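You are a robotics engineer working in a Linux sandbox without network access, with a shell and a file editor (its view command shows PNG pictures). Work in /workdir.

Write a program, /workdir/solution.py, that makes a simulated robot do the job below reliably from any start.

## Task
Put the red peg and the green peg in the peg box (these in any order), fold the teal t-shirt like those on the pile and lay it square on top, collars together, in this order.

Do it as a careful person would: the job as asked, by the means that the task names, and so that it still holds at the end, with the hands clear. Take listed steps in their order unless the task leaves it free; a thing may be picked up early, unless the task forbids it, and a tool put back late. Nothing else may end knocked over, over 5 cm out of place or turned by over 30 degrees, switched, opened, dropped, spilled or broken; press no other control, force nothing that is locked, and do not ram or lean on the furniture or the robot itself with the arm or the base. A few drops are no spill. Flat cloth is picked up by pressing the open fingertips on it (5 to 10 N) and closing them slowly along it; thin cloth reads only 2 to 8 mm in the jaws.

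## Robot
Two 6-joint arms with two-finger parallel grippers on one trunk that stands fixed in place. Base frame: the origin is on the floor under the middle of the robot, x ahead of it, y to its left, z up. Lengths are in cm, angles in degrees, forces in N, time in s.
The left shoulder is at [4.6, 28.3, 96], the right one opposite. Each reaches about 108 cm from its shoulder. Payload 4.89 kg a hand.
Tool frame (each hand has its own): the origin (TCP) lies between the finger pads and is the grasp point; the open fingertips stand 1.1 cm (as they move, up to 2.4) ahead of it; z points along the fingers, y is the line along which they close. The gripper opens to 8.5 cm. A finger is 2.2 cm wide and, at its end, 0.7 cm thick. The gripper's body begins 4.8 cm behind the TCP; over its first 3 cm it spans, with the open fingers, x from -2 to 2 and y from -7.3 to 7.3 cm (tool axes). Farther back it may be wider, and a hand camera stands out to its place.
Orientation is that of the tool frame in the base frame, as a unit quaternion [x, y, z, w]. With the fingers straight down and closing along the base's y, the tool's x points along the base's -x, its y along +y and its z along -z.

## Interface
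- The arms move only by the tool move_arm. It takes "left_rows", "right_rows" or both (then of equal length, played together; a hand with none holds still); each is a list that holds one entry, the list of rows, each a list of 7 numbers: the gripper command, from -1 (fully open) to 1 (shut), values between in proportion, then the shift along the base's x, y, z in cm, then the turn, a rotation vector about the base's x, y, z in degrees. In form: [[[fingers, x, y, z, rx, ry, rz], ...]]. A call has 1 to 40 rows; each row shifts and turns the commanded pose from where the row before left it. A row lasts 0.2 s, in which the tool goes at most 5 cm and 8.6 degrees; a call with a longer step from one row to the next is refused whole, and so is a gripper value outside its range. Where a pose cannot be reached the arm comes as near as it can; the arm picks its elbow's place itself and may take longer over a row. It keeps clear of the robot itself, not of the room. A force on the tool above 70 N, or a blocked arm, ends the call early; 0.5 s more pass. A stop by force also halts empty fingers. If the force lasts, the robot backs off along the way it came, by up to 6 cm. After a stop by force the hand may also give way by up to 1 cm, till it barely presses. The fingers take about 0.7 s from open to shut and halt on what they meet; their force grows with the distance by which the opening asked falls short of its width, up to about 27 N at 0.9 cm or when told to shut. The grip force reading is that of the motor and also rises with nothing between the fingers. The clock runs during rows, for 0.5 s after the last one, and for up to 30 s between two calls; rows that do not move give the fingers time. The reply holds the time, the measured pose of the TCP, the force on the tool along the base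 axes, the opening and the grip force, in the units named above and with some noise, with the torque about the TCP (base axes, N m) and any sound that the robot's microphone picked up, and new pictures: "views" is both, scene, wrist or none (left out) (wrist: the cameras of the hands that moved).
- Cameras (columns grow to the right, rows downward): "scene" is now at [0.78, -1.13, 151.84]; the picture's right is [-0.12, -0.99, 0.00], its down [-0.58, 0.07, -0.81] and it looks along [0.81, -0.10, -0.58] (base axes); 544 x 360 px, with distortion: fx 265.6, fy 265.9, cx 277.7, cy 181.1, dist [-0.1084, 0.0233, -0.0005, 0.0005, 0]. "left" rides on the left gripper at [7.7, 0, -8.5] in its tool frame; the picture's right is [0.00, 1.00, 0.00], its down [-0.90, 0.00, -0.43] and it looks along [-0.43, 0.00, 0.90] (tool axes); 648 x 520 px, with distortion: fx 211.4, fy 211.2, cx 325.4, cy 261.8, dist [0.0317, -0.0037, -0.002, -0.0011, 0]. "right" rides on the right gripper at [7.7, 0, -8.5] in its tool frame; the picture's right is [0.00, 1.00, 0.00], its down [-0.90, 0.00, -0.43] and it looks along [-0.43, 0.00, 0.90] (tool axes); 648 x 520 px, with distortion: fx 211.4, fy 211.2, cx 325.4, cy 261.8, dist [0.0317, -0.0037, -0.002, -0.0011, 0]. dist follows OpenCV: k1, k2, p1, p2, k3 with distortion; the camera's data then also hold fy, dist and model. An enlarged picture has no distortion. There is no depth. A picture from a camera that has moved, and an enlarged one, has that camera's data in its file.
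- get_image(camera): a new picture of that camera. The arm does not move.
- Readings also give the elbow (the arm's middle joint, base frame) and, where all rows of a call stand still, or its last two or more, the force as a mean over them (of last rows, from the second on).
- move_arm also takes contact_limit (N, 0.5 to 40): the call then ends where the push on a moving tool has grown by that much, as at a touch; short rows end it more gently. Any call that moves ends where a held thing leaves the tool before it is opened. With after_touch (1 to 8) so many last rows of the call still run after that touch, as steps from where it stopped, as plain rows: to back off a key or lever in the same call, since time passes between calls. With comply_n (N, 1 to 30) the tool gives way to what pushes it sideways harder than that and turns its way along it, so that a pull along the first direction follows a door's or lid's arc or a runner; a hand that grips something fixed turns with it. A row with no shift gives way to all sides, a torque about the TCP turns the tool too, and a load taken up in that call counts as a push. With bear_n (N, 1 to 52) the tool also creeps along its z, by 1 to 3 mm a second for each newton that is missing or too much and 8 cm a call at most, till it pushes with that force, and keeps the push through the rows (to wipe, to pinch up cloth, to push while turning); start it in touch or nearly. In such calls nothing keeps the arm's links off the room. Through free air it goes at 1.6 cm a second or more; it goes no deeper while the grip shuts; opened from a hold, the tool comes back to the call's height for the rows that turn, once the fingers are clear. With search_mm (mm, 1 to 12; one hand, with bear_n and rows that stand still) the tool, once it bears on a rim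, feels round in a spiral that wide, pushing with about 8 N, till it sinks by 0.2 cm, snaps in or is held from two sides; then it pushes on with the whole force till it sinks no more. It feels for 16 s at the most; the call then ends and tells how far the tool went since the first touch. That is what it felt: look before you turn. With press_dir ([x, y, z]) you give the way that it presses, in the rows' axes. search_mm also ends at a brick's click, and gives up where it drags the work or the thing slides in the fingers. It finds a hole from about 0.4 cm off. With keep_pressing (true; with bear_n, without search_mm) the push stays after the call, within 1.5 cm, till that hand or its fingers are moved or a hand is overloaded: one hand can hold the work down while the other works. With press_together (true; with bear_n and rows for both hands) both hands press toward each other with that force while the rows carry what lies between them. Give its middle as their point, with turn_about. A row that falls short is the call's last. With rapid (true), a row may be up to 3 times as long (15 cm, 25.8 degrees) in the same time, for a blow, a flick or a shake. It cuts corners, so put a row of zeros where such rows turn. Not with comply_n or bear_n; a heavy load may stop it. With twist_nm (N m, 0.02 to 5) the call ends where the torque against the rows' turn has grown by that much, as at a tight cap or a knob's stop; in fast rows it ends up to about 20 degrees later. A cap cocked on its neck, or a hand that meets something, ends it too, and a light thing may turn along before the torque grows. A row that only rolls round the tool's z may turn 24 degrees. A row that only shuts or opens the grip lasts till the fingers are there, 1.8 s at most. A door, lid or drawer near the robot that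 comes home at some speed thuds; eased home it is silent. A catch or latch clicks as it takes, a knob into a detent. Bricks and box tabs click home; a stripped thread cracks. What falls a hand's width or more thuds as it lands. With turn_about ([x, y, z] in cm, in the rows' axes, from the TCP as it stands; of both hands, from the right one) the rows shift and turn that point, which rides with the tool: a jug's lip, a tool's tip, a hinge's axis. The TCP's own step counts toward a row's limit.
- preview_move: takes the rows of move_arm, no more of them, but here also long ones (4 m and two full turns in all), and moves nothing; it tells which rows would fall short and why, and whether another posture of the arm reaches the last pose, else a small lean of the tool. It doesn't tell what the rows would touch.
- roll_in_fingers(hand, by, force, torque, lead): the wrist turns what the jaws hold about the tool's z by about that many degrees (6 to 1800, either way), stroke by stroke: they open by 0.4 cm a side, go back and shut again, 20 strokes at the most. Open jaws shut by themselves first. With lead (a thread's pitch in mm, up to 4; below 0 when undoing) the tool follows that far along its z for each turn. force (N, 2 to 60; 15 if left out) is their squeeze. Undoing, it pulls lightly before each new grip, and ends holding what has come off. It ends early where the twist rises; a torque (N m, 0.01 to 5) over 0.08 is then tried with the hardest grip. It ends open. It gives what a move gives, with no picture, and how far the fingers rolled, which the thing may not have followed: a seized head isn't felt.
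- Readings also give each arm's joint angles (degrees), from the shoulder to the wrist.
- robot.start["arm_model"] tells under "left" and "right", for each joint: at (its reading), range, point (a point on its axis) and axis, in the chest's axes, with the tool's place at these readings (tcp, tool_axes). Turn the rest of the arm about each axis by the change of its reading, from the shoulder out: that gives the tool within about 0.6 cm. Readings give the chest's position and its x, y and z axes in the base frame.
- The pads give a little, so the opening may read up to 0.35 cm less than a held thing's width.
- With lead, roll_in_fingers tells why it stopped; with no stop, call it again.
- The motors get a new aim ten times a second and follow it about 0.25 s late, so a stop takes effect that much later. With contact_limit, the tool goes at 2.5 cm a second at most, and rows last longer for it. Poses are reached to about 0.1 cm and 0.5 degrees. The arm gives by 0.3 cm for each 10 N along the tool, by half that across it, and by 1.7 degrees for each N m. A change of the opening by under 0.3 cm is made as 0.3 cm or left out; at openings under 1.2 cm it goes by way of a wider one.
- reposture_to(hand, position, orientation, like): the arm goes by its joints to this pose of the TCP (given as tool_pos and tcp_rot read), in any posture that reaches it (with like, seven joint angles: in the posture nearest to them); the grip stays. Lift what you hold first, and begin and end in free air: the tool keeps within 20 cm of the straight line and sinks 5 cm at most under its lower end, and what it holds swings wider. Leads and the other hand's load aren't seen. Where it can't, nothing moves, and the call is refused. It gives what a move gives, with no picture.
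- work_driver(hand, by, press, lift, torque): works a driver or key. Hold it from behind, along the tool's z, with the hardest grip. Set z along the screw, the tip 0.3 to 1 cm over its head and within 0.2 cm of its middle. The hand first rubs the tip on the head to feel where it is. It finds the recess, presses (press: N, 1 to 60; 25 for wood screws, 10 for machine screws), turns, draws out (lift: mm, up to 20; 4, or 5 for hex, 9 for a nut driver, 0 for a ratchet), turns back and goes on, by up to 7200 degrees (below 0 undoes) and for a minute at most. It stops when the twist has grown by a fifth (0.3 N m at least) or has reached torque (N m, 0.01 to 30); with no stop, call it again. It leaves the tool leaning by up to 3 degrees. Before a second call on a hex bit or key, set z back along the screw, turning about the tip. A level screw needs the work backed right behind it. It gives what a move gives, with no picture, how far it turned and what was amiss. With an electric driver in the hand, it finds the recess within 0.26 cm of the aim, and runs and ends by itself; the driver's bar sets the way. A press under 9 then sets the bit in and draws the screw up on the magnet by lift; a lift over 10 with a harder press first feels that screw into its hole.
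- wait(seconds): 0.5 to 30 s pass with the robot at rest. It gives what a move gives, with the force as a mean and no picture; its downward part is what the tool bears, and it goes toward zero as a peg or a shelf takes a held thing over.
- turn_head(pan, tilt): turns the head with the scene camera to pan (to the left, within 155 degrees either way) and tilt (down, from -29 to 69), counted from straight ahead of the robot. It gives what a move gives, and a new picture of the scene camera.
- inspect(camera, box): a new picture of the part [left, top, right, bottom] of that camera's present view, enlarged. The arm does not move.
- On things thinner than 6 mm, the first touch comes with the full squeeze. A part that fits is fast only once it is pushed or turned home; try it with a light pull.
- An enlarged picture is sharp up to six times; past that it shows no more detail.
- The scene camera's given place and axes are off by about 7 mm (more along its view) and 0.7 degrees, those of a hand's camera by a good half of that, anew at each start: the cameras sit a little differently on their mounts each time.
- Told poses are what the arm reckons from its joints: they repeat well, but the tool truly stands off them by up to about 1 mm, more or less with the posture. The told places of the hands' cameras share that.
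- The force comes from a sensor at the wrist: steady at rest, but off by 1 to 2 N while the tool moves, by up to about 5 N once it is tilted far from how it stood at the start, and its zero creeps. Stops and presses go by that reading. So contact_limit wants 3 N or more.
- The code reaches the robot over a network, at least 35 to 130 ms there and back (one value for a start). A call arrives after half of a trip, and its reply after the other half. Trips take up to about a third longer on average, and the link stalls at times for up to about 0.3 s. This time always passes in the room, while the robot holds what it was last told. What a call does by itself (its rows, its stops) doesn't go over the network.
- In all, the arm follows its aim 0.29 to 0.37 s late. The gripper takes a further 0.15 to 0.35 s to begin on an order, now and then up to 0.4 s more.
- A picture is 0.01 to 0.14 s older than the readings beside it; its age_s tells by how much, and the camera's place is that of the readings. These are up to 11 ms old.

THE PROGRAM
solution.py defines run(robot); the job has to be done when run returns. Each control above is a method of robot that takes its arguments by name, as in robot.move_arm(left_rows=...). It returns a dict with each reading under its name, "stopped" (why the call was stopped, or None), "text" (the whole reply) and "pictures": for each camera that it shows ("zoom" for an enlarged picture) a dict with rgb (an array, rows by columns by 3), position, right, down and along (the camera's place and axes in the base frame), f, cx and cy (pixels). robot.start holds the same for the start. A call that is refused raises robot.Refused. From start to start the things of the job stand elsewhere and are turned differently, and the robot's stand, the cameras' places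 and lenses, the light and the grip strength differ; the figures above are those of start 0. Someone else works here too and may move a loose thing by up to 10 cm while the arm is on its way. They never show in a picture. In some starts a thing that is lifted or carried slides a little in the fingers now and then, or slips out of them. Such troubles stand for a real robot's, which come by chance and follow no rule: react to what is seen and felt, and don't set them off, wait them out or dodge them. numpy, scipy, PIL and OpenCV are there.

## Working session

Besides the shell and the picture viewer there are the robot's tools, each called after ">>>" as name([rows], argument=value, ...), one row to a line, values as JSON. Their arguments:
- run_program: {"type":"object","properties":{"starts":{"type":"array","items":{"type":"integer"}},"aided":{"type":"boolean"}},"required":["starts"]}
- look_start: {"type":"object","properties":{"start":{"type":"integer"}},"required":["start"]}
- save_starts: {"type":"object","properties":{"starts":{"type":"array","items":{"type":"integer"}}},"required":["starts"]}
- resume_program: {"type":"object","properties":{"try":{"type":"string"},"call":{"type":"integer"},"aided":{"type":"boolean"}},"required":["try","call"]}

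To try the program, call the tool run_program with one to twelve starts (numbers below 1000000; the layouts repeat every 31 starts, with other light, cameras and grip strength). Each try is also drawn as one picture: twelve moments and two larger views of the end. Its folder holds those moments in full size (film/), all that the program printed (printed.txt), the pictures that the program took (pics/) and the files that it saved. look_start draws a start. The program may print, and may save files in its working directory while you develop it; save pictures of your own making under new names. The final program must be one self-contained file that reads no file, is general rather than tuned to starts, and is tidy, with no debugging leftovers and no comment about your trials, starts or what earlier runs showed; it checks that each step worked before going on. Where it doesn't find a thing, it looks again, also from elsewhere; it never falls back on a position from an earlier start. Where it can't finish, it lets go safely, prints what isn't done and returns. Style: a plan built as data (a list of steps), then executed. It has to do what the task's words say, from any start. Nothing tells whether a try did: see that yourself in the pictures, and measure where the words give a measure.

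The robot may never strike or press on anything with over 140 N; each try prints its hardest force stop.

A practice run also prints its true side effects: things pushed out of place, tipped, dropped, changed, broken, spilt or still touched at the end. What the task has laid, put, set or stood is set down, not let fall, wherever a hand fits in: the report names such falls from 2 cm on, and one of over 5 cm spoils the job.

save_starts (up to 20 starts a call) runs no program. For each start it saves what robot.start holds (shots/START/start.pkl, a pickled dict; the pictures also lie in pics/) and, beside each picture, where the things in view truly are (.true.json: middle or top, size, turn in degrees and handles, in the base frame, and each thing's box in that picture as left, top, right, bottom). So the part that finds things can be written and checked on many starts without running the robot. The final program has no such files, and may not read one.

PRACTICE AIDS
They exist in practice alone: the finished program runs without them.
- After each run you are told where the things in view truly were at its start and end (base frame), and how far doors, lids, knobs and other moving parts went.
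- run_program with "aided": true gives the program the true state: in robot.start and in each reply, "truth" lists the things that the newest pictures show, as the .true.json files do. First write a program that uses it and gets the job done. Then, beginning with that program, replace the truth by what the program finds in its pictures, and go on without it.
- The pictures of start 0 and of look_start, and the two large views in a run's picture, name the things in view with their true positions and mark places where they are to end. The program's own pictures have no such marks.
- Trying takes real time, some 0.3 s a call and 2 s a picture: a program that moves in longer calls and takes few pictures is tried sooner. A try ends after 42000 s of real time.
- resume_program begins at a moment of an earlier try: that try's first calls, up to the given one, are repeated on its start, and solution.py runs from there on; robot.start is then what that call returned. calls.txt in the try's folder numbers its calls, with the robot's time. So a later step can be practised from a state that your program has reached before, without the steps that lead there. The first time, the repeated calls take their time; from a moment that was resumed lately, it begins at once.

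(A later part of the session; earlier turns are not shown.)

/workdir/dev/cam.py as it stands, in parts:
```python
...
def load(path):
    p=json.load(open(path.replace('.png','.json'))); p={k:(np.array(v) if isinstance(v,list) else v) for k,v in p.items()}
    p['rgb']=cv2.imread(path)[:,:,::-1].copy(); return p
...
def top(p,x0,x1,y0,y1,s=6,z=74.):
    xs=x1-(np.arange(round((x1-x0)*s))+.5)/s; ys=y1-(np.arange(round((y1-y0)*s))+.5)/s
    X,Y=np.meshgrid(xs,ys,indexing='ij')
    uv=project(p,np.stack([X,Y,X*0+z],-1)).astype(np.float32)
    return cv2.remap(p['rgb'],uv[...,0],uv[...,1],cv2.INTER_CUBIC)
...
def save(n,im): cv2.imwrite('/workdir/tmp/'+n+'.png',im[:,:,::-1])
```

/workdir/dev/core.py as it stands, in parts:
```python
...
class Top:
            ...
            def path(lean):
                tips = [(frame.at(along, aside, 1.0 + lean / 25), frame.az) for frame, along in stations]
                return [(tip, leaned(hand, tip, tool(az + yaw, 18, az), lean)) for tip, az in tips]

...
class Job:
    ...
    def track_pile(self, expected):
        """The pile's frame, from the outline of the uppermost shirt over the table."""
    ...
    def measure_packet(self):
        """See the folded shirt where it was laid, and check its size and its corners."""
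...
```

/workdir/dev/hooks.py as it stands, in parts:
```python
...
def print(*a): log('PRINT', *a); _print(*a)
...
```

View /workdir/tmp/a.png

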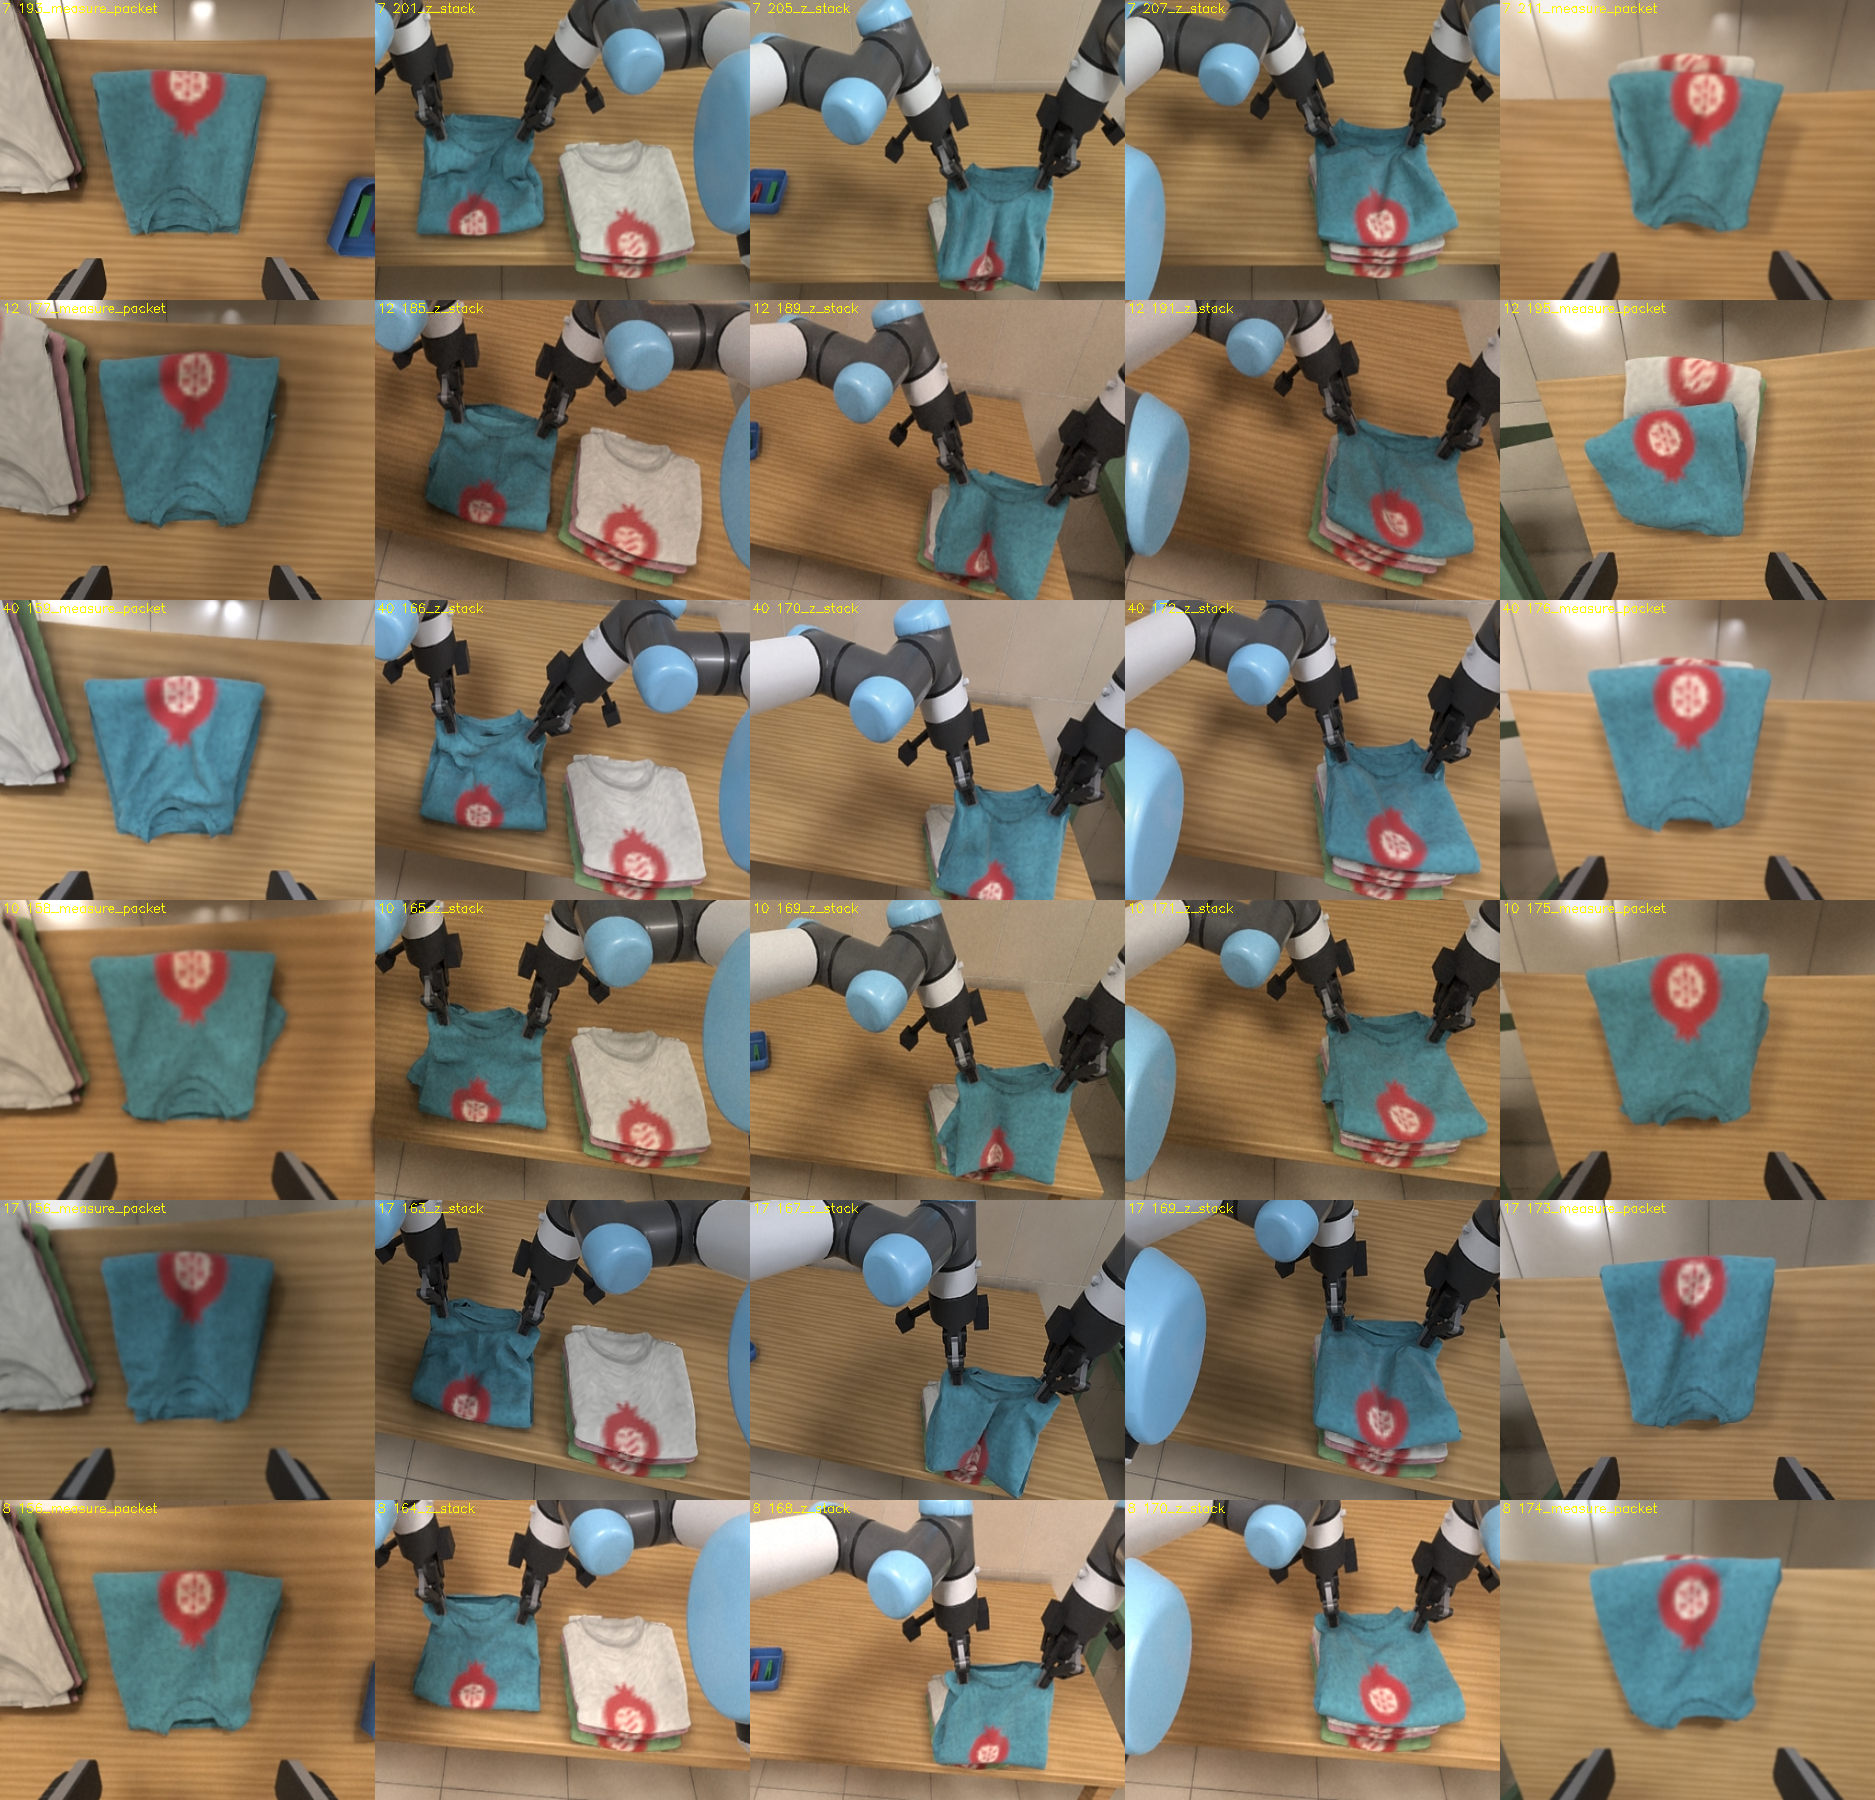

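```bash
cd /workdir/dev; for s in 8 10 17 40; do echo == $s; sed -n '/STEP bring the pile/,$p' ../runs/017_start$s/log.txt | grep -v "lying_cloth\|touch\|PIC.*track\|  fit\|pinch.press" | cut -c1-230; done
```

```text
== 8
STEP bring the pile within reach call 129
131 PIC 131_find right t0.0 [[82.0,7.6,75.5],[83.2,1.8,75.3],[72.0,6.0,74.5],[70.9,16.0,75.2]] [83.9,7.4,74.8] 78.2 
   see pile R([78.2,-34.0],23,23.4x21.3) err [-0.2,-0.1] 0 tilt 0 z 79.2
   track R([77.9,-34.0],22,23.4x21.3) err [-0.5,-0.1] -1 tilt 0 z 79.2
136 fetch_pile.slide_pile n15 t225.9 r4508 r[68.4,-18.9,81.2] F[2.0,-2.0,5.0] o8.09  
   track R([68.5,-20.0],2,23.4x21.3) err [-0.6,-0.3] -0 tilt 0 z 79.2
STEP lay the shirt on the pile call 138
140 PIC 140_measure_packet left t0.0 [[82.0,7.6,75.5],[83.2,1.8,75.3],[72.0,6.0,74.5],[70.9,16.0,75.2]] [83.9,7.4,74.8] 78.2 [[84.8,-3.1,75.4],[84.5,15.6,75.2],[63.2,18.6,75.6],[62.3,-4.8,75.9]]
   packet (R([73.7,6.6],-2,23.3x21.6),1.16)
144 stack.pinch n10 t237.6 r5034 l[80.3,13.4,78.7] F[-0.0,-0.0,0.0] o0.37 r[79.8,-0.8,78.6] F[-0.0,1.0,-1.0] o0.65  
147 stack n6 t239.6 r5189 l[73.3,13.9,85.4] F[-0.0,-0.0,-0.0] o0.37 r[72.8,-0.9,85.4] F[-0.0,2.0,-1.0] o0.65  
148 ZOOM [[77.8,5.6,79.5],[73.0,1.4,83.9],[71.9,5.9,74.5],[70.9,15.9,75.2]] [74.3,7.6,83.1] 86.2
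   layer_left True
151 stack n6 t241.7 r5354 l[80.3,13.7,78.7] F[-1.0,-0.0,1.0] o0.37 r[79.8,-1.2,78.6] F[0.0,2.0,0.0] o0.65  
152 ZOOM [[82.4,7.0,75.6],[80.1,1.2,77.1],[72.1,5.9,74.5],[71.1,15.8,75.3]] [81.3,7.4,76.4] 79.4
153 stack.release n5 t243.4 r5428 l[82.8,13.4,78.0] F[-0.0,0.0,-0.0] o7.04 r[82.3,-1.1,78.0] F[-0.0,2.0,-1.0] o7.00  
154 stack.release n4 t244.8 r5478 l[87.9,13.3,77.6] F[-2.0,0.0,1.0] o7.04 r[87.5,-1.2,77.7] F[-1.0,1.0,-1.0] o7.00  
PRINT lay the shirt on the pile: the hands missed a layer
STEP lay the shirt on the pile call 154
156 PIC 156_measure_packet left t0.0 [[84.8,6.9,75.5],[85.4,1.4,75.3],[74.6,5.8,74.5],[73.6,15.8,75.2]] [84.8,7.5,76.4] 78.3 [[64.7,-4.9,74.8],[86.9,-3.6,75.0],[87.2,15.1,74.8],[65.9,18.6,75.6]]
   packet (R([76.0,6.6],-2,22.5x22.1),0.92)
160 stack.pinch n11 t258.1 r5858 l[81.4,13.8,78.7] F[0.0,0.0,-0.0] o0.41 r[81.0,-1.4,78.5] F[-0.0,2.0,-1.0] o0.71  
163 stack n6 t260.1 r6007 l[74.5,14.4,85.5] F[0.0,-0.0,-0.0] o0.41 r[73.9,-1.3,85.4] F[-0.0,2.0,-1.0] o0.71  
164 ZOOM [[75.7,7.8,83.8],[74.1,1.7,84.2],[74.1,5.7,74.6],[72.3,15.9,75.1]] [75.0,8.0,82.9] 86.1
   layer_left False
167 stack n15 t264.2 r6177 l[55.2,-12.5,102.9] F[0.0,-0.0,-0.0] o0.41 r[55.7,-28.3,102.9] F[0.0,3.0,-2.0] o0.71  
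168 ZOOM [[57.2,-19.0,101.1],[55.7,-25.3,101.7],[56.9,-21.1,90.0],[55.2,-11.2,89.1]] [56.3,-18.9,100.4] 103.7
169 stack n16 t268.1 r6423 l[74.7,-12.0,84.7] F[-1.0,-1.0,1.0] o0.41 r[75.1,-27.7,84.7] F[-1.0,3.0,0.0] o0.71  
170 ZOOM [[76.7,-18.6,81.8],[75.2,-24.7,83.5],[65.0,-20.8,80.7],[64.4,-10.8,81.9]] [75.8,-18.3,82.2] 85.5
171 stack.release n5 t269.9 r6549 l[77.2,-12.1,84.0] F[-0.0,1.0,0.0] o7.00 r[77.6,-27.5,84.0] F[0.0,1.0,-0.0] o7.04  
172 stack.release n4 t271.4 r6648 l[83.1,-11.9,83.6] F[-0.0,0.0,-0.0] o7.00 r[83.5,-27.3,83.6] F[-1.0,2.0,-1.0] o7.04  
174 PIC 174_measure_packet right t0.0 [[77.3,-18.8,81.7],[78.5,-24.5,81.5],[66.7,-21.0,80.7],[64.9,-10.8,81.8]] [79.6,-18.2,80.4] 84.6 [[59.9,-32.6,81.9],[79.9,-29.7,81.0],[78.1,-9.2,80.5],[58.5,-9.3,82.4]]
   packet (R([69.7,-20.3],6,23.0x22.6),1.21)
STEP push the pile back call 174
   track R([68.5,-20.0],2,23.4x21.3) err [-0.6,-0.3] -0 tilt 0 z 79.2
178 restore_pile n18 t282.7 r6909 r[67.7,-20.7,76.5] F[-1.0,-2.0,0.0] o7.51  
   track R([76.3,-33.7],19,23.4x21.3) err [-0.6,-0.4] -0 tilt 0 z 79.2
182 restore_pile n8 t290.2 r6964 r[59.8,-35.4,76.4] F[0.0,0.0,-1.0] o7.51  
   track R([76.9,-33.8],20,23.4x21.3) err [-0.6,-0.5] 0 tilt 0 z 79.2
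STEP put the box back call 184
STEP take the hands clear call 184
PRINT Done.
== 10
STEP bring the pile within reach call 149
   track R([93.2,-37.0],11,23.0x21.5) err [-0.3,-0.0] -3 tilt 0 z 79.2
154 fetch_pile.slide_pile n19 t276.8 r6030 r[72.1,-25.2,81.2] F[4.0,-2.0,6.0] o8.16  
   track R([72.4,-25.6],0,23.0x21.5) err [-0.6,-0.0] -2 tilt 0 z 79.2
STEP lay the shirt on the pile call 156
158 PIC 158_measure_packet left t0.0 [[88.2,3.2,75.2],[88.0,-6.3,76.3],[76.2,0.9,74.5],[75.0,15.2,74.3]] [87.5,1.9,75.9] 77.6 [[66.4,-10.3,75.5],[87.3,-9.7,75.1],[89.7,10.8,74.2],[67.1,12.2,75.6]]
   packet (R([77.6,1.5],-3,22.6x23.3),1.04)
161 stack.pinch n10 t289.4 r6285 l[84.3,8.4,78.7] F[1.0,-0.0,0.0] o0.56 r[83.5,-6.7,78.6] F[-0.0,-0.0,-1.0] o0.69  
164 stack n6 t291.5 r6429 l[77.3,9.1,85.4] F[1.0,-0.0,-0.0] o0.56 r[76.4,-6.6,85.4] F[-0.0,0.0,-1.0] o0.64  
165 ZOOM [[79.4,5.6,84.3],[76.6,-6.7,86.0],[76.2,0.8,74.5],[74.5,15.2,74.4]] [77.5,2.6,85.5] 87.7
   layer_left False
168 stack n15 t295.6 r6700 l[59.3,-17.4,103.9] F[0.0,-0.0,-0.0] o0.56 r[59.3,-33.8,104.1] F[-1.0,0.0,-1.0] o0.64  
169 ZOOM [[61.5,-20.8,102.9],[59.6,-34.0,104.7],[63.1,-26.6,91.7],[58.1,-13.7,89.5]] [59.9,-24.5,104.4] 106.4
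170 stack n16 t299.6 r6958 l[79.9,-17.4,84.5] F[-0.0,-0.0,0.0] o0.56 r[79.9,-33.8,84.8] F[-2.0,-0.0,0.0] o0.69  
171 ZOOM [[82.1,-21.2,83.5],[80.2,-33.9,85.3],[71.3,-26.1,80.7],[68.5,-14.0,79.4]] [80.6,-24.4,85.0] 86.9
172 stack.release n5 t301.5 r7069 l[82.5,-17.9,84.0] F[0.0,0.0,0.0] o7.04 r[82.5,-33.6,84.1] F[-1.0,-0.0,-1.0] o7.08  
173 stack.release n4 t303.3 r7227 l[87.3,-17.6,83.4] F[0.0,0.0,-0.0] o7.04 r[87.4,-33.6,83.7] F[-0.0,-0.0,-0.0] o7.08  
175 PIC 175_measure_packet right t0.0 [[83.4,-22.6,81.0],[84.7,-33.3,81.1],[71.8,-26.1,80.7],[69.4,-13.9,79.2]] [84.2,-24.7,80.8] 84.0 [[63.5,-38.3,82.4],[85.1,-34.6,82.1],[82.8,-15.3,81.2],[61.7,-16.0,82.5]]
   packet (R([73.3,-26.3],2,23.1x22.5),0.68)
STEP push the pile back call 175
   track R([72.6,-25.7],-1,23.0x21.5) err [-0.4,-0.1] -3 tilt 0 z 79.2
179 restore_pile n21 t315.3 r7496 r[76.6,-23.5,76.4] F[1.0,0.0,0.0] o7.48  
   track R([91.9,-17.9],11,23.0x21.5) err [-0.3,-0.2] -3 tilt 0 z 79.2
183 restore_pile n7 t322.3 r7560 r[77.0,-25.7,76.4] F[1.0,-0.0,1.0] o7.48  
   track R([93.1,-17.3],9,23.0x21.5) err [-0.3,-0.2] -3 tilt 0 z 79.2
STEP put the box back call 185
STEP take the hands clear call 185
PRINT Done.
== 17
STEP bring the pile within reach call 147
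   track R([81.3,-32.5],-15,23.2x21.4) err [-0.1,0.2] -3 tilt 0 z 79.2
152 fetch_pile.slide_pile n16 t262.5 r5462 r[68.2,-17.3,81.2] F[2.0,1.0,6.0] o8.16  
   track R([68.2,-17.7],-2,23.2x21.4) err [-0.6,0.1] -4 tilt 0 z 79.2
STEP lay the shirt on the pile call 154
156 PIC 156_measure_packet left t0.0 [[83.0,9.1,75.1],[84.2,4.3,75.3],[68.5,-0.3,75.3],[71.6,14.6,74.8]] [83.9,7.2,75.1] 78.0 [[61.6,-2.4,75.3],[84.9,-1.9,74.7],[83.9,16.6,74.5],[62.8,19.1,74.7]]
   packet (R([73.4,8.0],-3,23.2x20.8),0.59)
159 stack.pinch n10 t274.9 r5732 l[80.2,14.9,78.8] F[-0.0,0.0,-0.0] o0.56 r[79.4,0.2,78.7] F[-1.0,-0.0,-1.0] o0.72  
162 stack n6 t277.0 r5880 l[73.2,15.7,85.4] F[0.0,-1.0,0.0] o0.56 r[72.4,0.4,85.5] F[-0.0,1.0,-0.0] o0.72  
163 ZOOM [[74.9,11.2,84.0],[74.4,2.9,83.9],[68.2,-0.1,75.0],[71.8,14.7,74.9]] [73.9,8.0,85.0] 86.6
   layer_left False
166 stack n15 t281.1 r6098 l[55.2,-9.6,104.5] F[-1.0,-0.0,0.0] o0.56 r[54.6,-24.8,104.5] F[0.0,1.0,-1.0] o0.72  
167 ZOOM [[56.8,-14.0,103.1],[56.6,-22.2,102.9],[53.0,-25.0,90.2],[56.5,-10.4,92.1]] [55.9,-17.2,104.1] 105.6
168 stack n16 t285.1 r6310 l[76.1,-10.3,84.7] F[-1.0,-1.0,1.0] o0.56 r[75.6,-25.6,84.8] F[-1.0,0.0,0.0] o0.72  
169 ZOOM [[77.9,-14.6,82.7],[77.6,-22.9,82.8],[64.3,-26.0,81.5],[67.0,-11.0,81.0]] [76.9,-17.9,84.3] 85.9
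170 stack.release n5 t286.9 r6405 l[78.6,-10.6,84.1] F[-1.0,0.0,0.0] o7.07 r[78.1,-25.5,84.1] F[-0.0,-1.0,0.0] o7.07  
171 stack.release n4 t288.4 r6482 l[83.7,-10.8,83.7] F[-0.0,0.0,0.0] o7.07 r[83.3,-25.6,83.6] F[-1.0,-0.0,0.0] o7.07  
173 PIC 173_measure_packet right t0.0 [[78.6,-15.6,81.0],[80.0,-21.0,81.4],[64.9,-26.2,81.3],[67.1,-11.0,81.0]] [80.1,-18.0,80.5] 84.4 [[58.1,-28.5,82.1],[79.6,-27.4,80.8],[79.3,-8.7,81.2],[57.8,-7.3,81.9]]
   packet (R([69.1,-17.9],1,23.2x21.0),0.53)
STEP push the pile back call 173
   track R([68.3,-17.6],-1,23.2x21.4) err [-0.5,0.2] -3 tilt 0 z 79.2
177 restore_pile n15 t300.6 r6727 r[64.5,-15.0,76.5] F[1.0,2.0,-0.0] o7.49  
   track R([79.7,-19.3],-13,23.2x21.4) err [-0.5,0.3] -2 tilt 0 z 79.2
181 restore_pile n8 t307.7 r6811 r[64.9,-13.6,76.5] F[1.0,2.0,0.0] o7.49  
   track R([80.8,-19.6],-14,23.2x21.4) err [-0.5,0.4] -3 tilt 0 z 79.2
STEP put the box back call 183
STEP take the hands clear call 183
PRINT Done.
== 40
STEP bring the pile within reach call 150
   track R([99.1,-34.1],-16,23.4x21.3) err [-0.2,-0.1] -4 tilt 0 z 79.2
155 fetch_pile.slide_pile n21 t280.4 r5721 r[74.1,-20.8,81.2] F[2.0,-2.0,5.0] o8.07  
   track R([74.9,-21.1],1,23.4x21.3) err [-0.5,-0.2] -2 tilt 0 z 79.2
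STEP lay the shirt on the pile call 157
159 PIC 159_measure_packet left t0.0 [[91.9,6.7,75.4],[94.8,1.4,75.0],[82.7,3.8,75.1],[80.3,14.1,75.1]] [94.3,5.9,75.7] 78.2 [[74.4,-6.9,75.0],[96.2,-4.9,74.2],[95.3,14.8,74.4],[73.1,15.3,74.8]]
   packet (R([84.4,4.7],3,22.8x21.3),0.86)
162 stack.pinch n10 t293.3 r6060 l[89.9,12.1,78.6] F[-0.0,0.0,0.0] o0.72 r[90.8,-3.1,78.6] F[-1.0,-2.0,-0.0] o0.68  
165 stack n6 t295.6 r6156 l[83.0,11.9,85.4] F[-1.0,-0.0,0.0] o0.72 r[83.8,-3.8,85.1] F[-1.0,-2.0,-0.0] o0.68  
166 ZOOM [[83.6,6.6,83.6],[85.6,-1.2,84.0],[82.3,3.8,75.2],[79.6,14.0,75.0]] [83.7,5.3,85.3] 87.5
   layer_left False
169 stack n15 t299.8 r6376 l[61.5,-13.6,103.8] F[-1.0,-0.0,-0.0] o0.72 r[61.9,-29.2,103.8] F[-0.0,-0.0,0.0] o0.65  
170 ZOOM [[61.6,-19.4,102.7],[63.7,-27.2,102.1],[62.4,-23.2,90.0],[61.1,-12.4,90.2]] [62.4,-20.3,103.5] 105.6
171 stack n16 t303.9 r6660 l[81.9,-13.0,84.6] F[-2.0,-0.0,1.0] o0.72 r[82.2,-28.6,84.8] F[-1.0,-0.0,1.0] o0.65  
172 ZOOM [[82.2,-18.8,83.7],[84.1,-26.6,82.7],[72.0,-22.5,81.2],[71.4,-11.5,81.2]] [82.9,-19.8,84.5] 86.5
173 stack.release n5 t305.9 r6815 l[84.4,-13.6,84.0] F[-2.0,0.0,1.0] o6.99 r[84.8,-28.3,84.1] F[-1.0,-1.0,0.0] o7.09  
174 stack.release n4 t307.4 r6882 l[89.6,-13.2,83.7] F[-2.0,0.0,2.0] o7.05 r[90.2,-28.2,83.7] F[-1.0,-1.0,1.0] o7.09  
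176 PIC 176_measure_packet right t0.0 [[84.5,-19.3,81.5],[86.0,-25.5,80.7],[73.0,-22.4,81.2],[72.2,-11.4,81.1]] [86.1,-20.4,80.7] 84.4 [[66.1,-33.5,82.6],[86.4,-30.8,81.2],[86.9,-11.8,81.2],[65.2,-11.0,81.8]]
   packet (R([76.6,-21.8],2,23.1x21.2),1.23)
STEP push the pile back call 176
   track R([75.1,-21.1],1,23.4x21.3) err [-0.3,-0.2] -2 tilt 0 z 79.2
180 restore_pile n24 t320.0 r7265 r[80.5,-14.0,76.3] F[1.0,-0.0,-0.0] o7.49  
   track R([97.4,-14.4],-22,23.4x21.3) err [-0.2,0.2] -2 tilt 0 z 79.2
184 restore_pile n9 t327.4 r7377 r[94.1,-26.7,76.4] F[-0.0,-1.0,0.0] o7.49  
   track R([98.3,-11.5],-13,23.4x21.3) err [-0.2,0.3] -1 tilt 0 z 79.2
STEP put the box back call 186
STEP take the hands clear call 186
PRINT Done.
```

```bash
cd /workdir/dev; python3 - <<'E'
import glob,re,os,pickle,numpy as np
for s in (7,8,10,12,17,40):
    for f in sorted(glob.glob(f'../runs/017_start{s}/*measure_packet.pkl'))[:4]:
        p=pickle.load(open(f,'rb'))
        for t in p['truth']:
            if 'teal' in t['name']:
                if s==7 and '177' in f: print(t)
                print(s,os.path.basename(f)[:3],{k:v for k,v in t.items() if k in('centre','size','yaw','top_z','open','flat')})
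p=pickle.load(open('../runs/017_start7/191_track_pile.pkl','rb'))
for t in p['truth']:
    if 'folded' in t['name']: print(t)
E
```

```text
{'name': 'teal t-shirt', 'centre': [81.9, 4.7, 75.4], 'corners': [[72.3, -6.4, 76.2], [95.4, -4.5, 74.3], [95.5, 14.2, 75.0], [72.0, 15.8, 74.9]], 'top_z': 78.3, 'own_corners': [[92.1, 6.0, 74.7], [93.4, 2.2, 75.2], [75.5, 0.5, 75.3], [81.4, 10.7, 74.9]], 'lies_open': 0.29, 'neck': [93.1, 4.4, 75.7]}
7 177 {'centre': [81.9, 4.7, 75.4], 'top_z': 78.3}
7 193 {'centre': [81.9, 4.7, 75.4], 'top_z': 78.3}
7 211 {'centre': [76.2, -20.1, 81.6], 'top_z': 85.1}
7 213 {'centre': [76.2, -20.1, 81.6], 'top_z': 85.1}
8 129 {'centre': [72.6, 7.2, 75.4], 'top_z': 78.2}
8 140 {'centre': [72.6, 7.2, 75.4], 'top_z': 78.2}
8 156 {'centre': [75.1, 7.0, 75.3], 'top_z': 78.3}
8 174 {'centre': [68.8, -20.1, 81.6], 'top_z': 84.6}
10 149 {'centre': [76.7, 1.8, 75.3], 'top_z': 77.6}
10 158 {'centre': [76.7, 1.8, 75.3], 'top_z': 77.6}
10 175 {'centre': [72.5, -25.7, 81.4], 'top_z': 84.0}
12 153 {'centre': [77.1, 4.4, 75.4], 'top_z': 78.3}
12 177 {'centre': [77.1, 4.4, 75.4], 'top_z': 78.3}
12 195 {'centre': [79.3, -24.0, 80.9], 'top_z': 84.5}
12 197 {'centre': [79.3, -24.0, 80.9], 'top_z': 84.5}
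17 147 {'centre': [72.1, 8.1, 75.4], 'top_z': 78.0}
17 156 {'centre': [72.1, 8.1, 75.4], 'top_z': 78.0}
17 173 {'centre': [68.1, -17.7, 81.6], 'top_z': 84.4}
40 150 {'centre': [83.2, 5.1, 75.3], 'top_z': 78.2}
40 159 {'centre': [83.2, 5.1, 75.3], 'top_z': 78.2}
40 176 {'centre': [75.5, -21.3, 81.5], 'top_z': 84.4}
{'name': 'folded t-shirt', 'centre': [74.9, -20.5, 79.2], 'size': [21.5, 24.4, 2.1], 'yaw': -88.0, 'tilt': 0, 'foot_top_z': [78.1, 80.2]}
{'name': 'folded t-shirt', 'centre': [76.2, -20.4, 77.1], 'size': [21.5, 24.4, 2.1], 'yaw': -87.0, 'tilt': 0, 'foot_top_z': [75.9, 78.3]}
{'name': 'folded t-shirt', 'centre': [75.4, -20.3, 75.0], 'size': [21.5, 24.4, 2.1], 'yaw': -89.0, 'tilt': 0, 'foot_top_z': [73.8, 76.2]}
```

```bash
cd /workdir/dev; rm -f ../tmp/a.png; python3 - <<'E'
import glob,re,os
from cam import *
t=[]
for s in (7,8,10,17,40):
    fs=sorted(glob.glob(f'../runs/017_start{s}/*measure_packet.pkl')); f=[f for f in fs if '211' in f][0] if s==7 else fs[-1]
    p=pickle.load(open(f,'rb'))
    pf=[g for g in sorted(glob.glob(f'../runs/017_start{s}/*track_pile.pkl')) if g<f][-1]; q=pickle.load(open(pf,'rb'))
    pile=[x for x in q['truth'] if 'folded' in x['name'] and x['centre'][2]>78.5][0]; c=np.array(pile['centre'][:2]); a=np.radians(pile['yaw']+90); S=12
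    b=(c[0]-16,c[0]+16,c[1]-15,c[1]+15); col=[]
    for pic,z in ((p,81.6),(q,79.6)):
        im=top(pic,*b,s=S,z=z).copy(); im=np.clip(im*(150/np.percentile(im,60)*.8),0,255).astype(np.uint8)
        P=[c+u*12.2*np.array([np.cos(a),np.sin(a)])+v*10.75*np.array([-np.sin(a),np.cos(a)]) for u,v in ((1,1),(1,-1),(-1,-1),(-1,1))]
        px=lambda w:(int((b[3]-w[1])*S),int((b[1]-w[0])*S))
        cv2.polylines(im,[np.array([px(w) for w in P])],True,(255,255,0),1)
        if z>81:
            for w in [x for x in p['truth'] if 'teal' in x['name']][0]['corners']: cv2.circle(im,px(w),3,(255,0,255),-1)
        col.append(im)
    t.append(np.vstack(col))
save('a',np.hstack(t))
E
```

```text
(no output)
```

View /workdir/tmp/a.png

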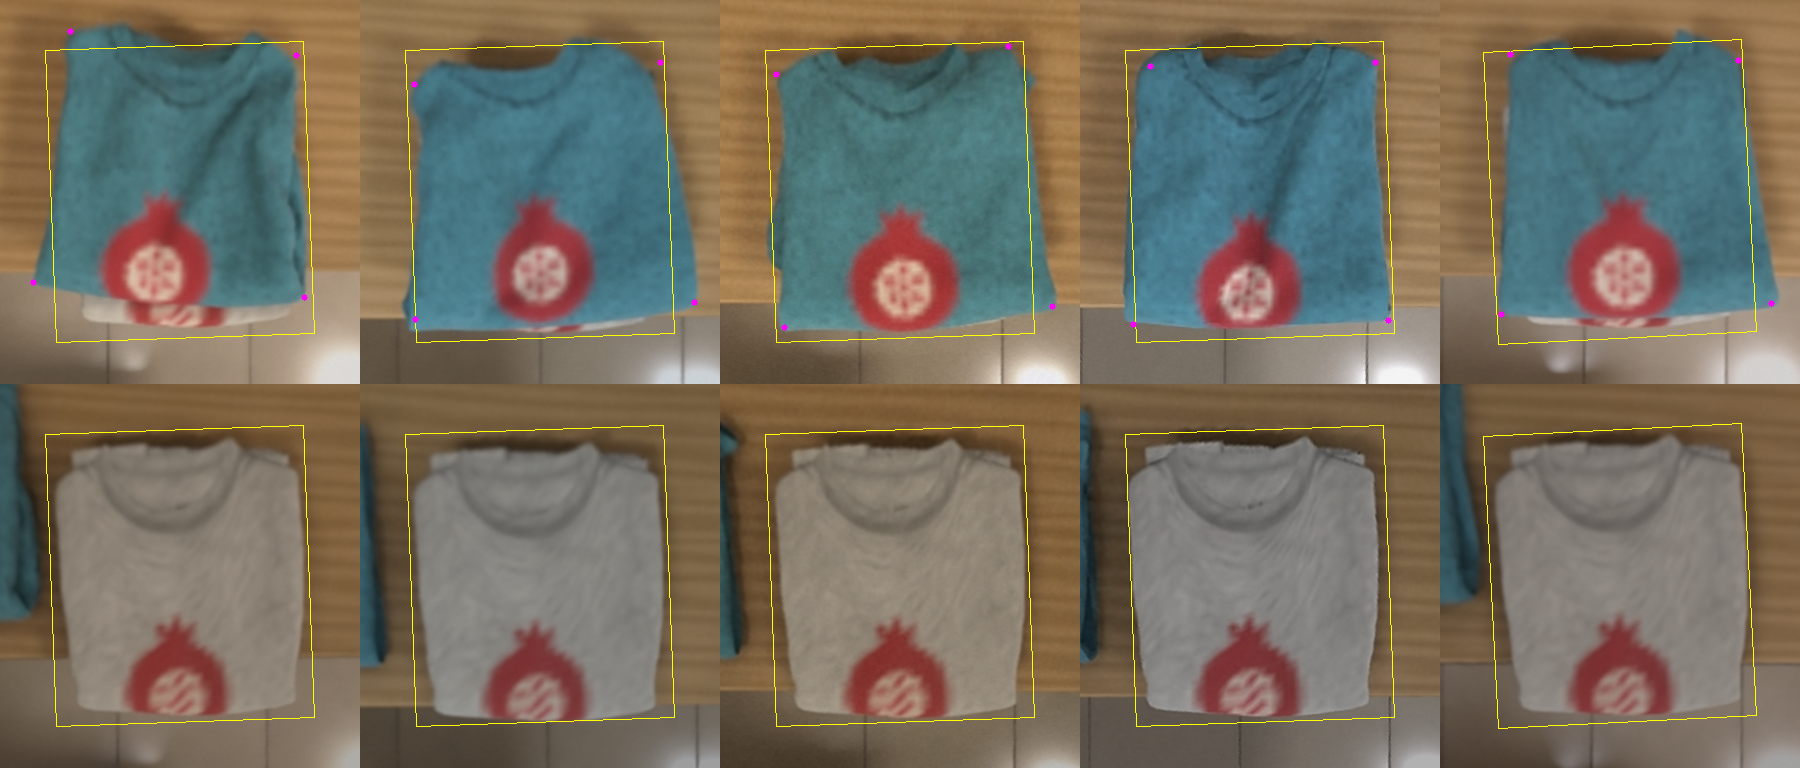

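```bash
cd /workdir/dev; for s in 7 8 10 12 17 40; do echo == $s; sed -n '/STEP spread/,/STEP bring/p' ../runs/017_start$s/log.txt | grep "STEP\|  fit \|fold_in (\|widths\|PRINT" | sed 's/STEP //; s/ call / @/' | cut -c1-130 | tr '\n' ';' | sed 's/   */ /g'; echo; done; rm -f ../tmp/a.png; python3 tv2.py 017 7,8,10,12,17,40 'fit_shirt' 0,1,2,3,4,5,6 -6 54 -30 30 4
```

```text
== 7
spread the shirt @86; fit (F([77.3,-3.0],-170),0.23);turn it face down @108; fit (F([77.4,-2.8],-170),0.26); fit (F([59.4,3.7],1),0.24);turn the corners of its hem in @124; fold_in (1,44.20) edge 17.03; fold_in (-1,44.20) edge 16.98;slide it fully onto the table @140; fit (F([71.5,3.6],0),0.34); widths [(5, 13.7, 13.7), (12, 20.4, 22.1), (19, 16.6, 21.9), (25, 12.4, 14.7), (32, 10.5, 12.7), (44, 8.9, 9.8)];turn its sleeves in @148; fold_in (1,17.00,2.80) edge 17.64; fold_in (-1,17.00,0.67) edge 23.18; fit (F([71.7,3.6],0),0.37); widths [(5, 9.3, 10.0), (12, 9.5, 9.8), (19, 10.2, 10.0), (25, 10.7, 10.3), (32, 10.6, 10.8), (44, 9.1, 9.7)];fold it in half @162; fit (F([71.6,3.6],0),0.37); widths [(5, 9.3, 10.0), (12, 9.5, 9.8), (19, 10.2, 10.0), (25, 10.7, 10.3), (32, 10.4, 10.6), (44, 9.2, 9.6)];bring the pile within reach @177;spread the shirt @268;
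== 8
spread the shirt @49; fit (F([69.3,-2.1],-168),0.18);turn it face down @70; fit (F([69.5,-2.3],-168),0.22); fit (F([60.0,6.7],-0),0.21);turn the corners of its hem in @86; fold_in (1,44.20) edge 17.24; fold_in (-1,44.20) edge 17.01;slide it fully onto the table @101;turn its sleeves in @101; fold_in (1,17.00,0.25) edge 19.21; fold_in (-1,17.00,0.00) edge 23.29; fit (F([61.9,6.7],-1),0.74); widths [(5, 9.9, 9.8), (12, 10.3, 10.2), (19, 11.0, 10.8), (25, 11.3, 11.4), (32, 11.2, 11.1), (44, 9.4, 9.4)];fold it in half @114; fit (F([62.2,6.8],-1),0.74); widths [(5, 9.9, 9.8), (12, 10.3, 10.4), (19, 10.9, 11.1), (25, 11.2, 11.5), (32, 11.1, 11.2), (44, 9.3, 9.5)];bring the pile within reach @129;
== 10
spread the shirt @58; fit (F([71.9,-5.5],-172),0.24);turn it face down @81; fit (F([72.1,-5.9],-171),0.22); fit (F([61.8,1.4],-0),0.17);turn the corners of its hem in @97; fold_in (1,44.20) edge 16.92; fold_in (-1,44.20) edge 16.83;slide it fully onto the table @112; fit (F([66.4,2.4],-3),0.58); widths [(5, 15.2, 14.1), (12, 20.0, 20.3), (19, 17.1, 20.0), (25, 13.9, 11.4), (32, 11.7, 10.5), (44, 10.4, 9.2)];turn its sleeves in @120; fold_in (1,17.00,1.86) edge 17.79; fold_in (-1,17.00,0.76) edge 22.34; fit (F([66.6,1.5],-1),0.61); widths [(5, 10.1, 9.7), (12, 10.7, 10.7), (19, 10.1, 11.4), (25, 10.6, 11.5), (32, 10.2, 10.8), (44, 9.9, 9.6)];fold it in half @135; fit (F([66.4,1.5],-1),0.60); widths [(5, 10.1, 9.7), (12, 10.7, 10.7), (19, 10.1, 11.4), (25, 10.7, 11.5), (32, 10.4, 10.9), (44, 9.9, 9.6)];bring the pile within reach @149;
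== 12
spread the shirt @58; fit (F([68.0,1.3],-176),0.28);turn it face down @79; fit (F([68.1,1.6],-176),0.28); fit (F([59.2,4.3],1),0.30);turn the corners of its hem in @95; fold_in (1,44.20) edge 17.53; fold_in (-1,44.20) edge 16.99;slide it fully onto the table @110; fit (F([66.4,4.1],0),0.28); widths [(5, 14.8, 13.5), (12, 20.3, 19.5), (19, 17.2, 21.0), (25, 12.7, 11.8), (32, 10.5, 10.1), (44, 9.1, 9.9)];turn its sleeves in @117; fold_in (1,17.00,1.41) edge 18.24; fold_in (-1,17.00,1.67) edge 23.01; fit (F([66.7,3.8],0),0.47); widths [(5, 9.5, 13.7), (12, 9.5, 19.8), (19, 9.7, 20.6), (25, 10.1, 11.4), (32, 10.3, 10.0), (44, 9.2, 9.6)]; fold_in (-1,16.00) edge 22.92; fit (F([66.7,3.6],1),0.49); widths [(5, 9.7, 10.2), (12, 10.2, 10.8), (19, 10.6, 10.1), (25, 11.1, 10.3), (32, 11.0, 10.3), (44, 9.6, 9.6)];fold it in half @139; fit (F([66.7,3.6],1),0.49); widths [(5, 9.7, 10.3), (12, 10.2, 10.9), (19, 10.6, 10.1), (25, 11.0, 10.4), (32, 10.8, 10.5), (44, 9.6, 9.6)];bring the pile within reach @153;spread the shirt @244;
== 17
spread the shirt @58; fit (F([62.4,3.9],-176),0.27);turn it face down @80; fit (F([62.5,4.0],-176),0.24); fit (F([57.7,6.3],1),0.24);turn the corners of its hem in @96; fold_in (1,44.20) edge 16.92; fold_in (-1,44.20) edge 17.27;slide it fully onto the table @111; fit (F([62.4,6.5],2),0.34); widths [(5, 13.8, 14.3), (12, 21.3, 20.5), (19, 18.6, 19.5), (25, 12.7, 11.6), (32, 10.2, 10.8), (44, 8.6, 10.2)];turn its sleeves in @119; fold_in (1,17.00,2.37) edge 19.67; fold_in (-1,17.00,2.13) edge 21.35; fit (F([62.6,7.7],-1),0.31); widths [(5, 9.3, 9.7), (12, 10.1, 10.1), (19, 10.2, 10.0), (25, 10.6, 10.4), (32, 10.4, 10.6), (44, 9.5, 9.5)];fold it in half @132; fit (F([62.4,7.8],-1),0.35); widths [(5, 9.2, 9.8), (12, 10.1, 9.9), (19, 10.2, 10.0), (25,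 10.5, 10.4), (32, 10.4, 10.6), (44, 9.6, 9.4)];bring the pile within reach @147;
== 40
spread the shirt @60; fit (F([72.3,1.3],-176),0.23);turn it face down @83; fit (F([72.4,1.4],-176),0.25); fit (F([60.6,5.0],0),0.22);turn the corners of its hem in @99; fold_in (1,44.20) edge 17.19; fold_in (-1,44.20) edge 17.06;slide it fully onto the table @115; fit (F([69.9,5.3],-0),0.28); widths [(5, 14.2, 13.8), (12, 21.0, 20.8), (19, 17.3, 20.7), (25, 12.8, 12.2), (32, 11.1, 11.1), (44, 9.5, 10.0)];turn its sleeves in @121; fold_in (1,17.00,2.08) edge 18.25; fold_in (-1,17.00,0.91) edge 22.26; fit (F([70.1,5.2],-0),0.44); widths [(5, 9.5, 9.5), (12, 9.9, 9.9), (19, 10.4, 10.3), (25, 11.2, 10.6), (32, 11.3, 11.0), (44, 9.6, 9.9)];fold it in half @136; fit (F([70.2,5.2],-0),0.44); widths [(5, 9.5, 9.5), (12, 9.8, 9.9), (19, 10.4, 10.3), (25, 11.2, 10.6), (32, 11.2, 11.0), (44, 9.6, 9.9)];bring the pile within reach @150;
```

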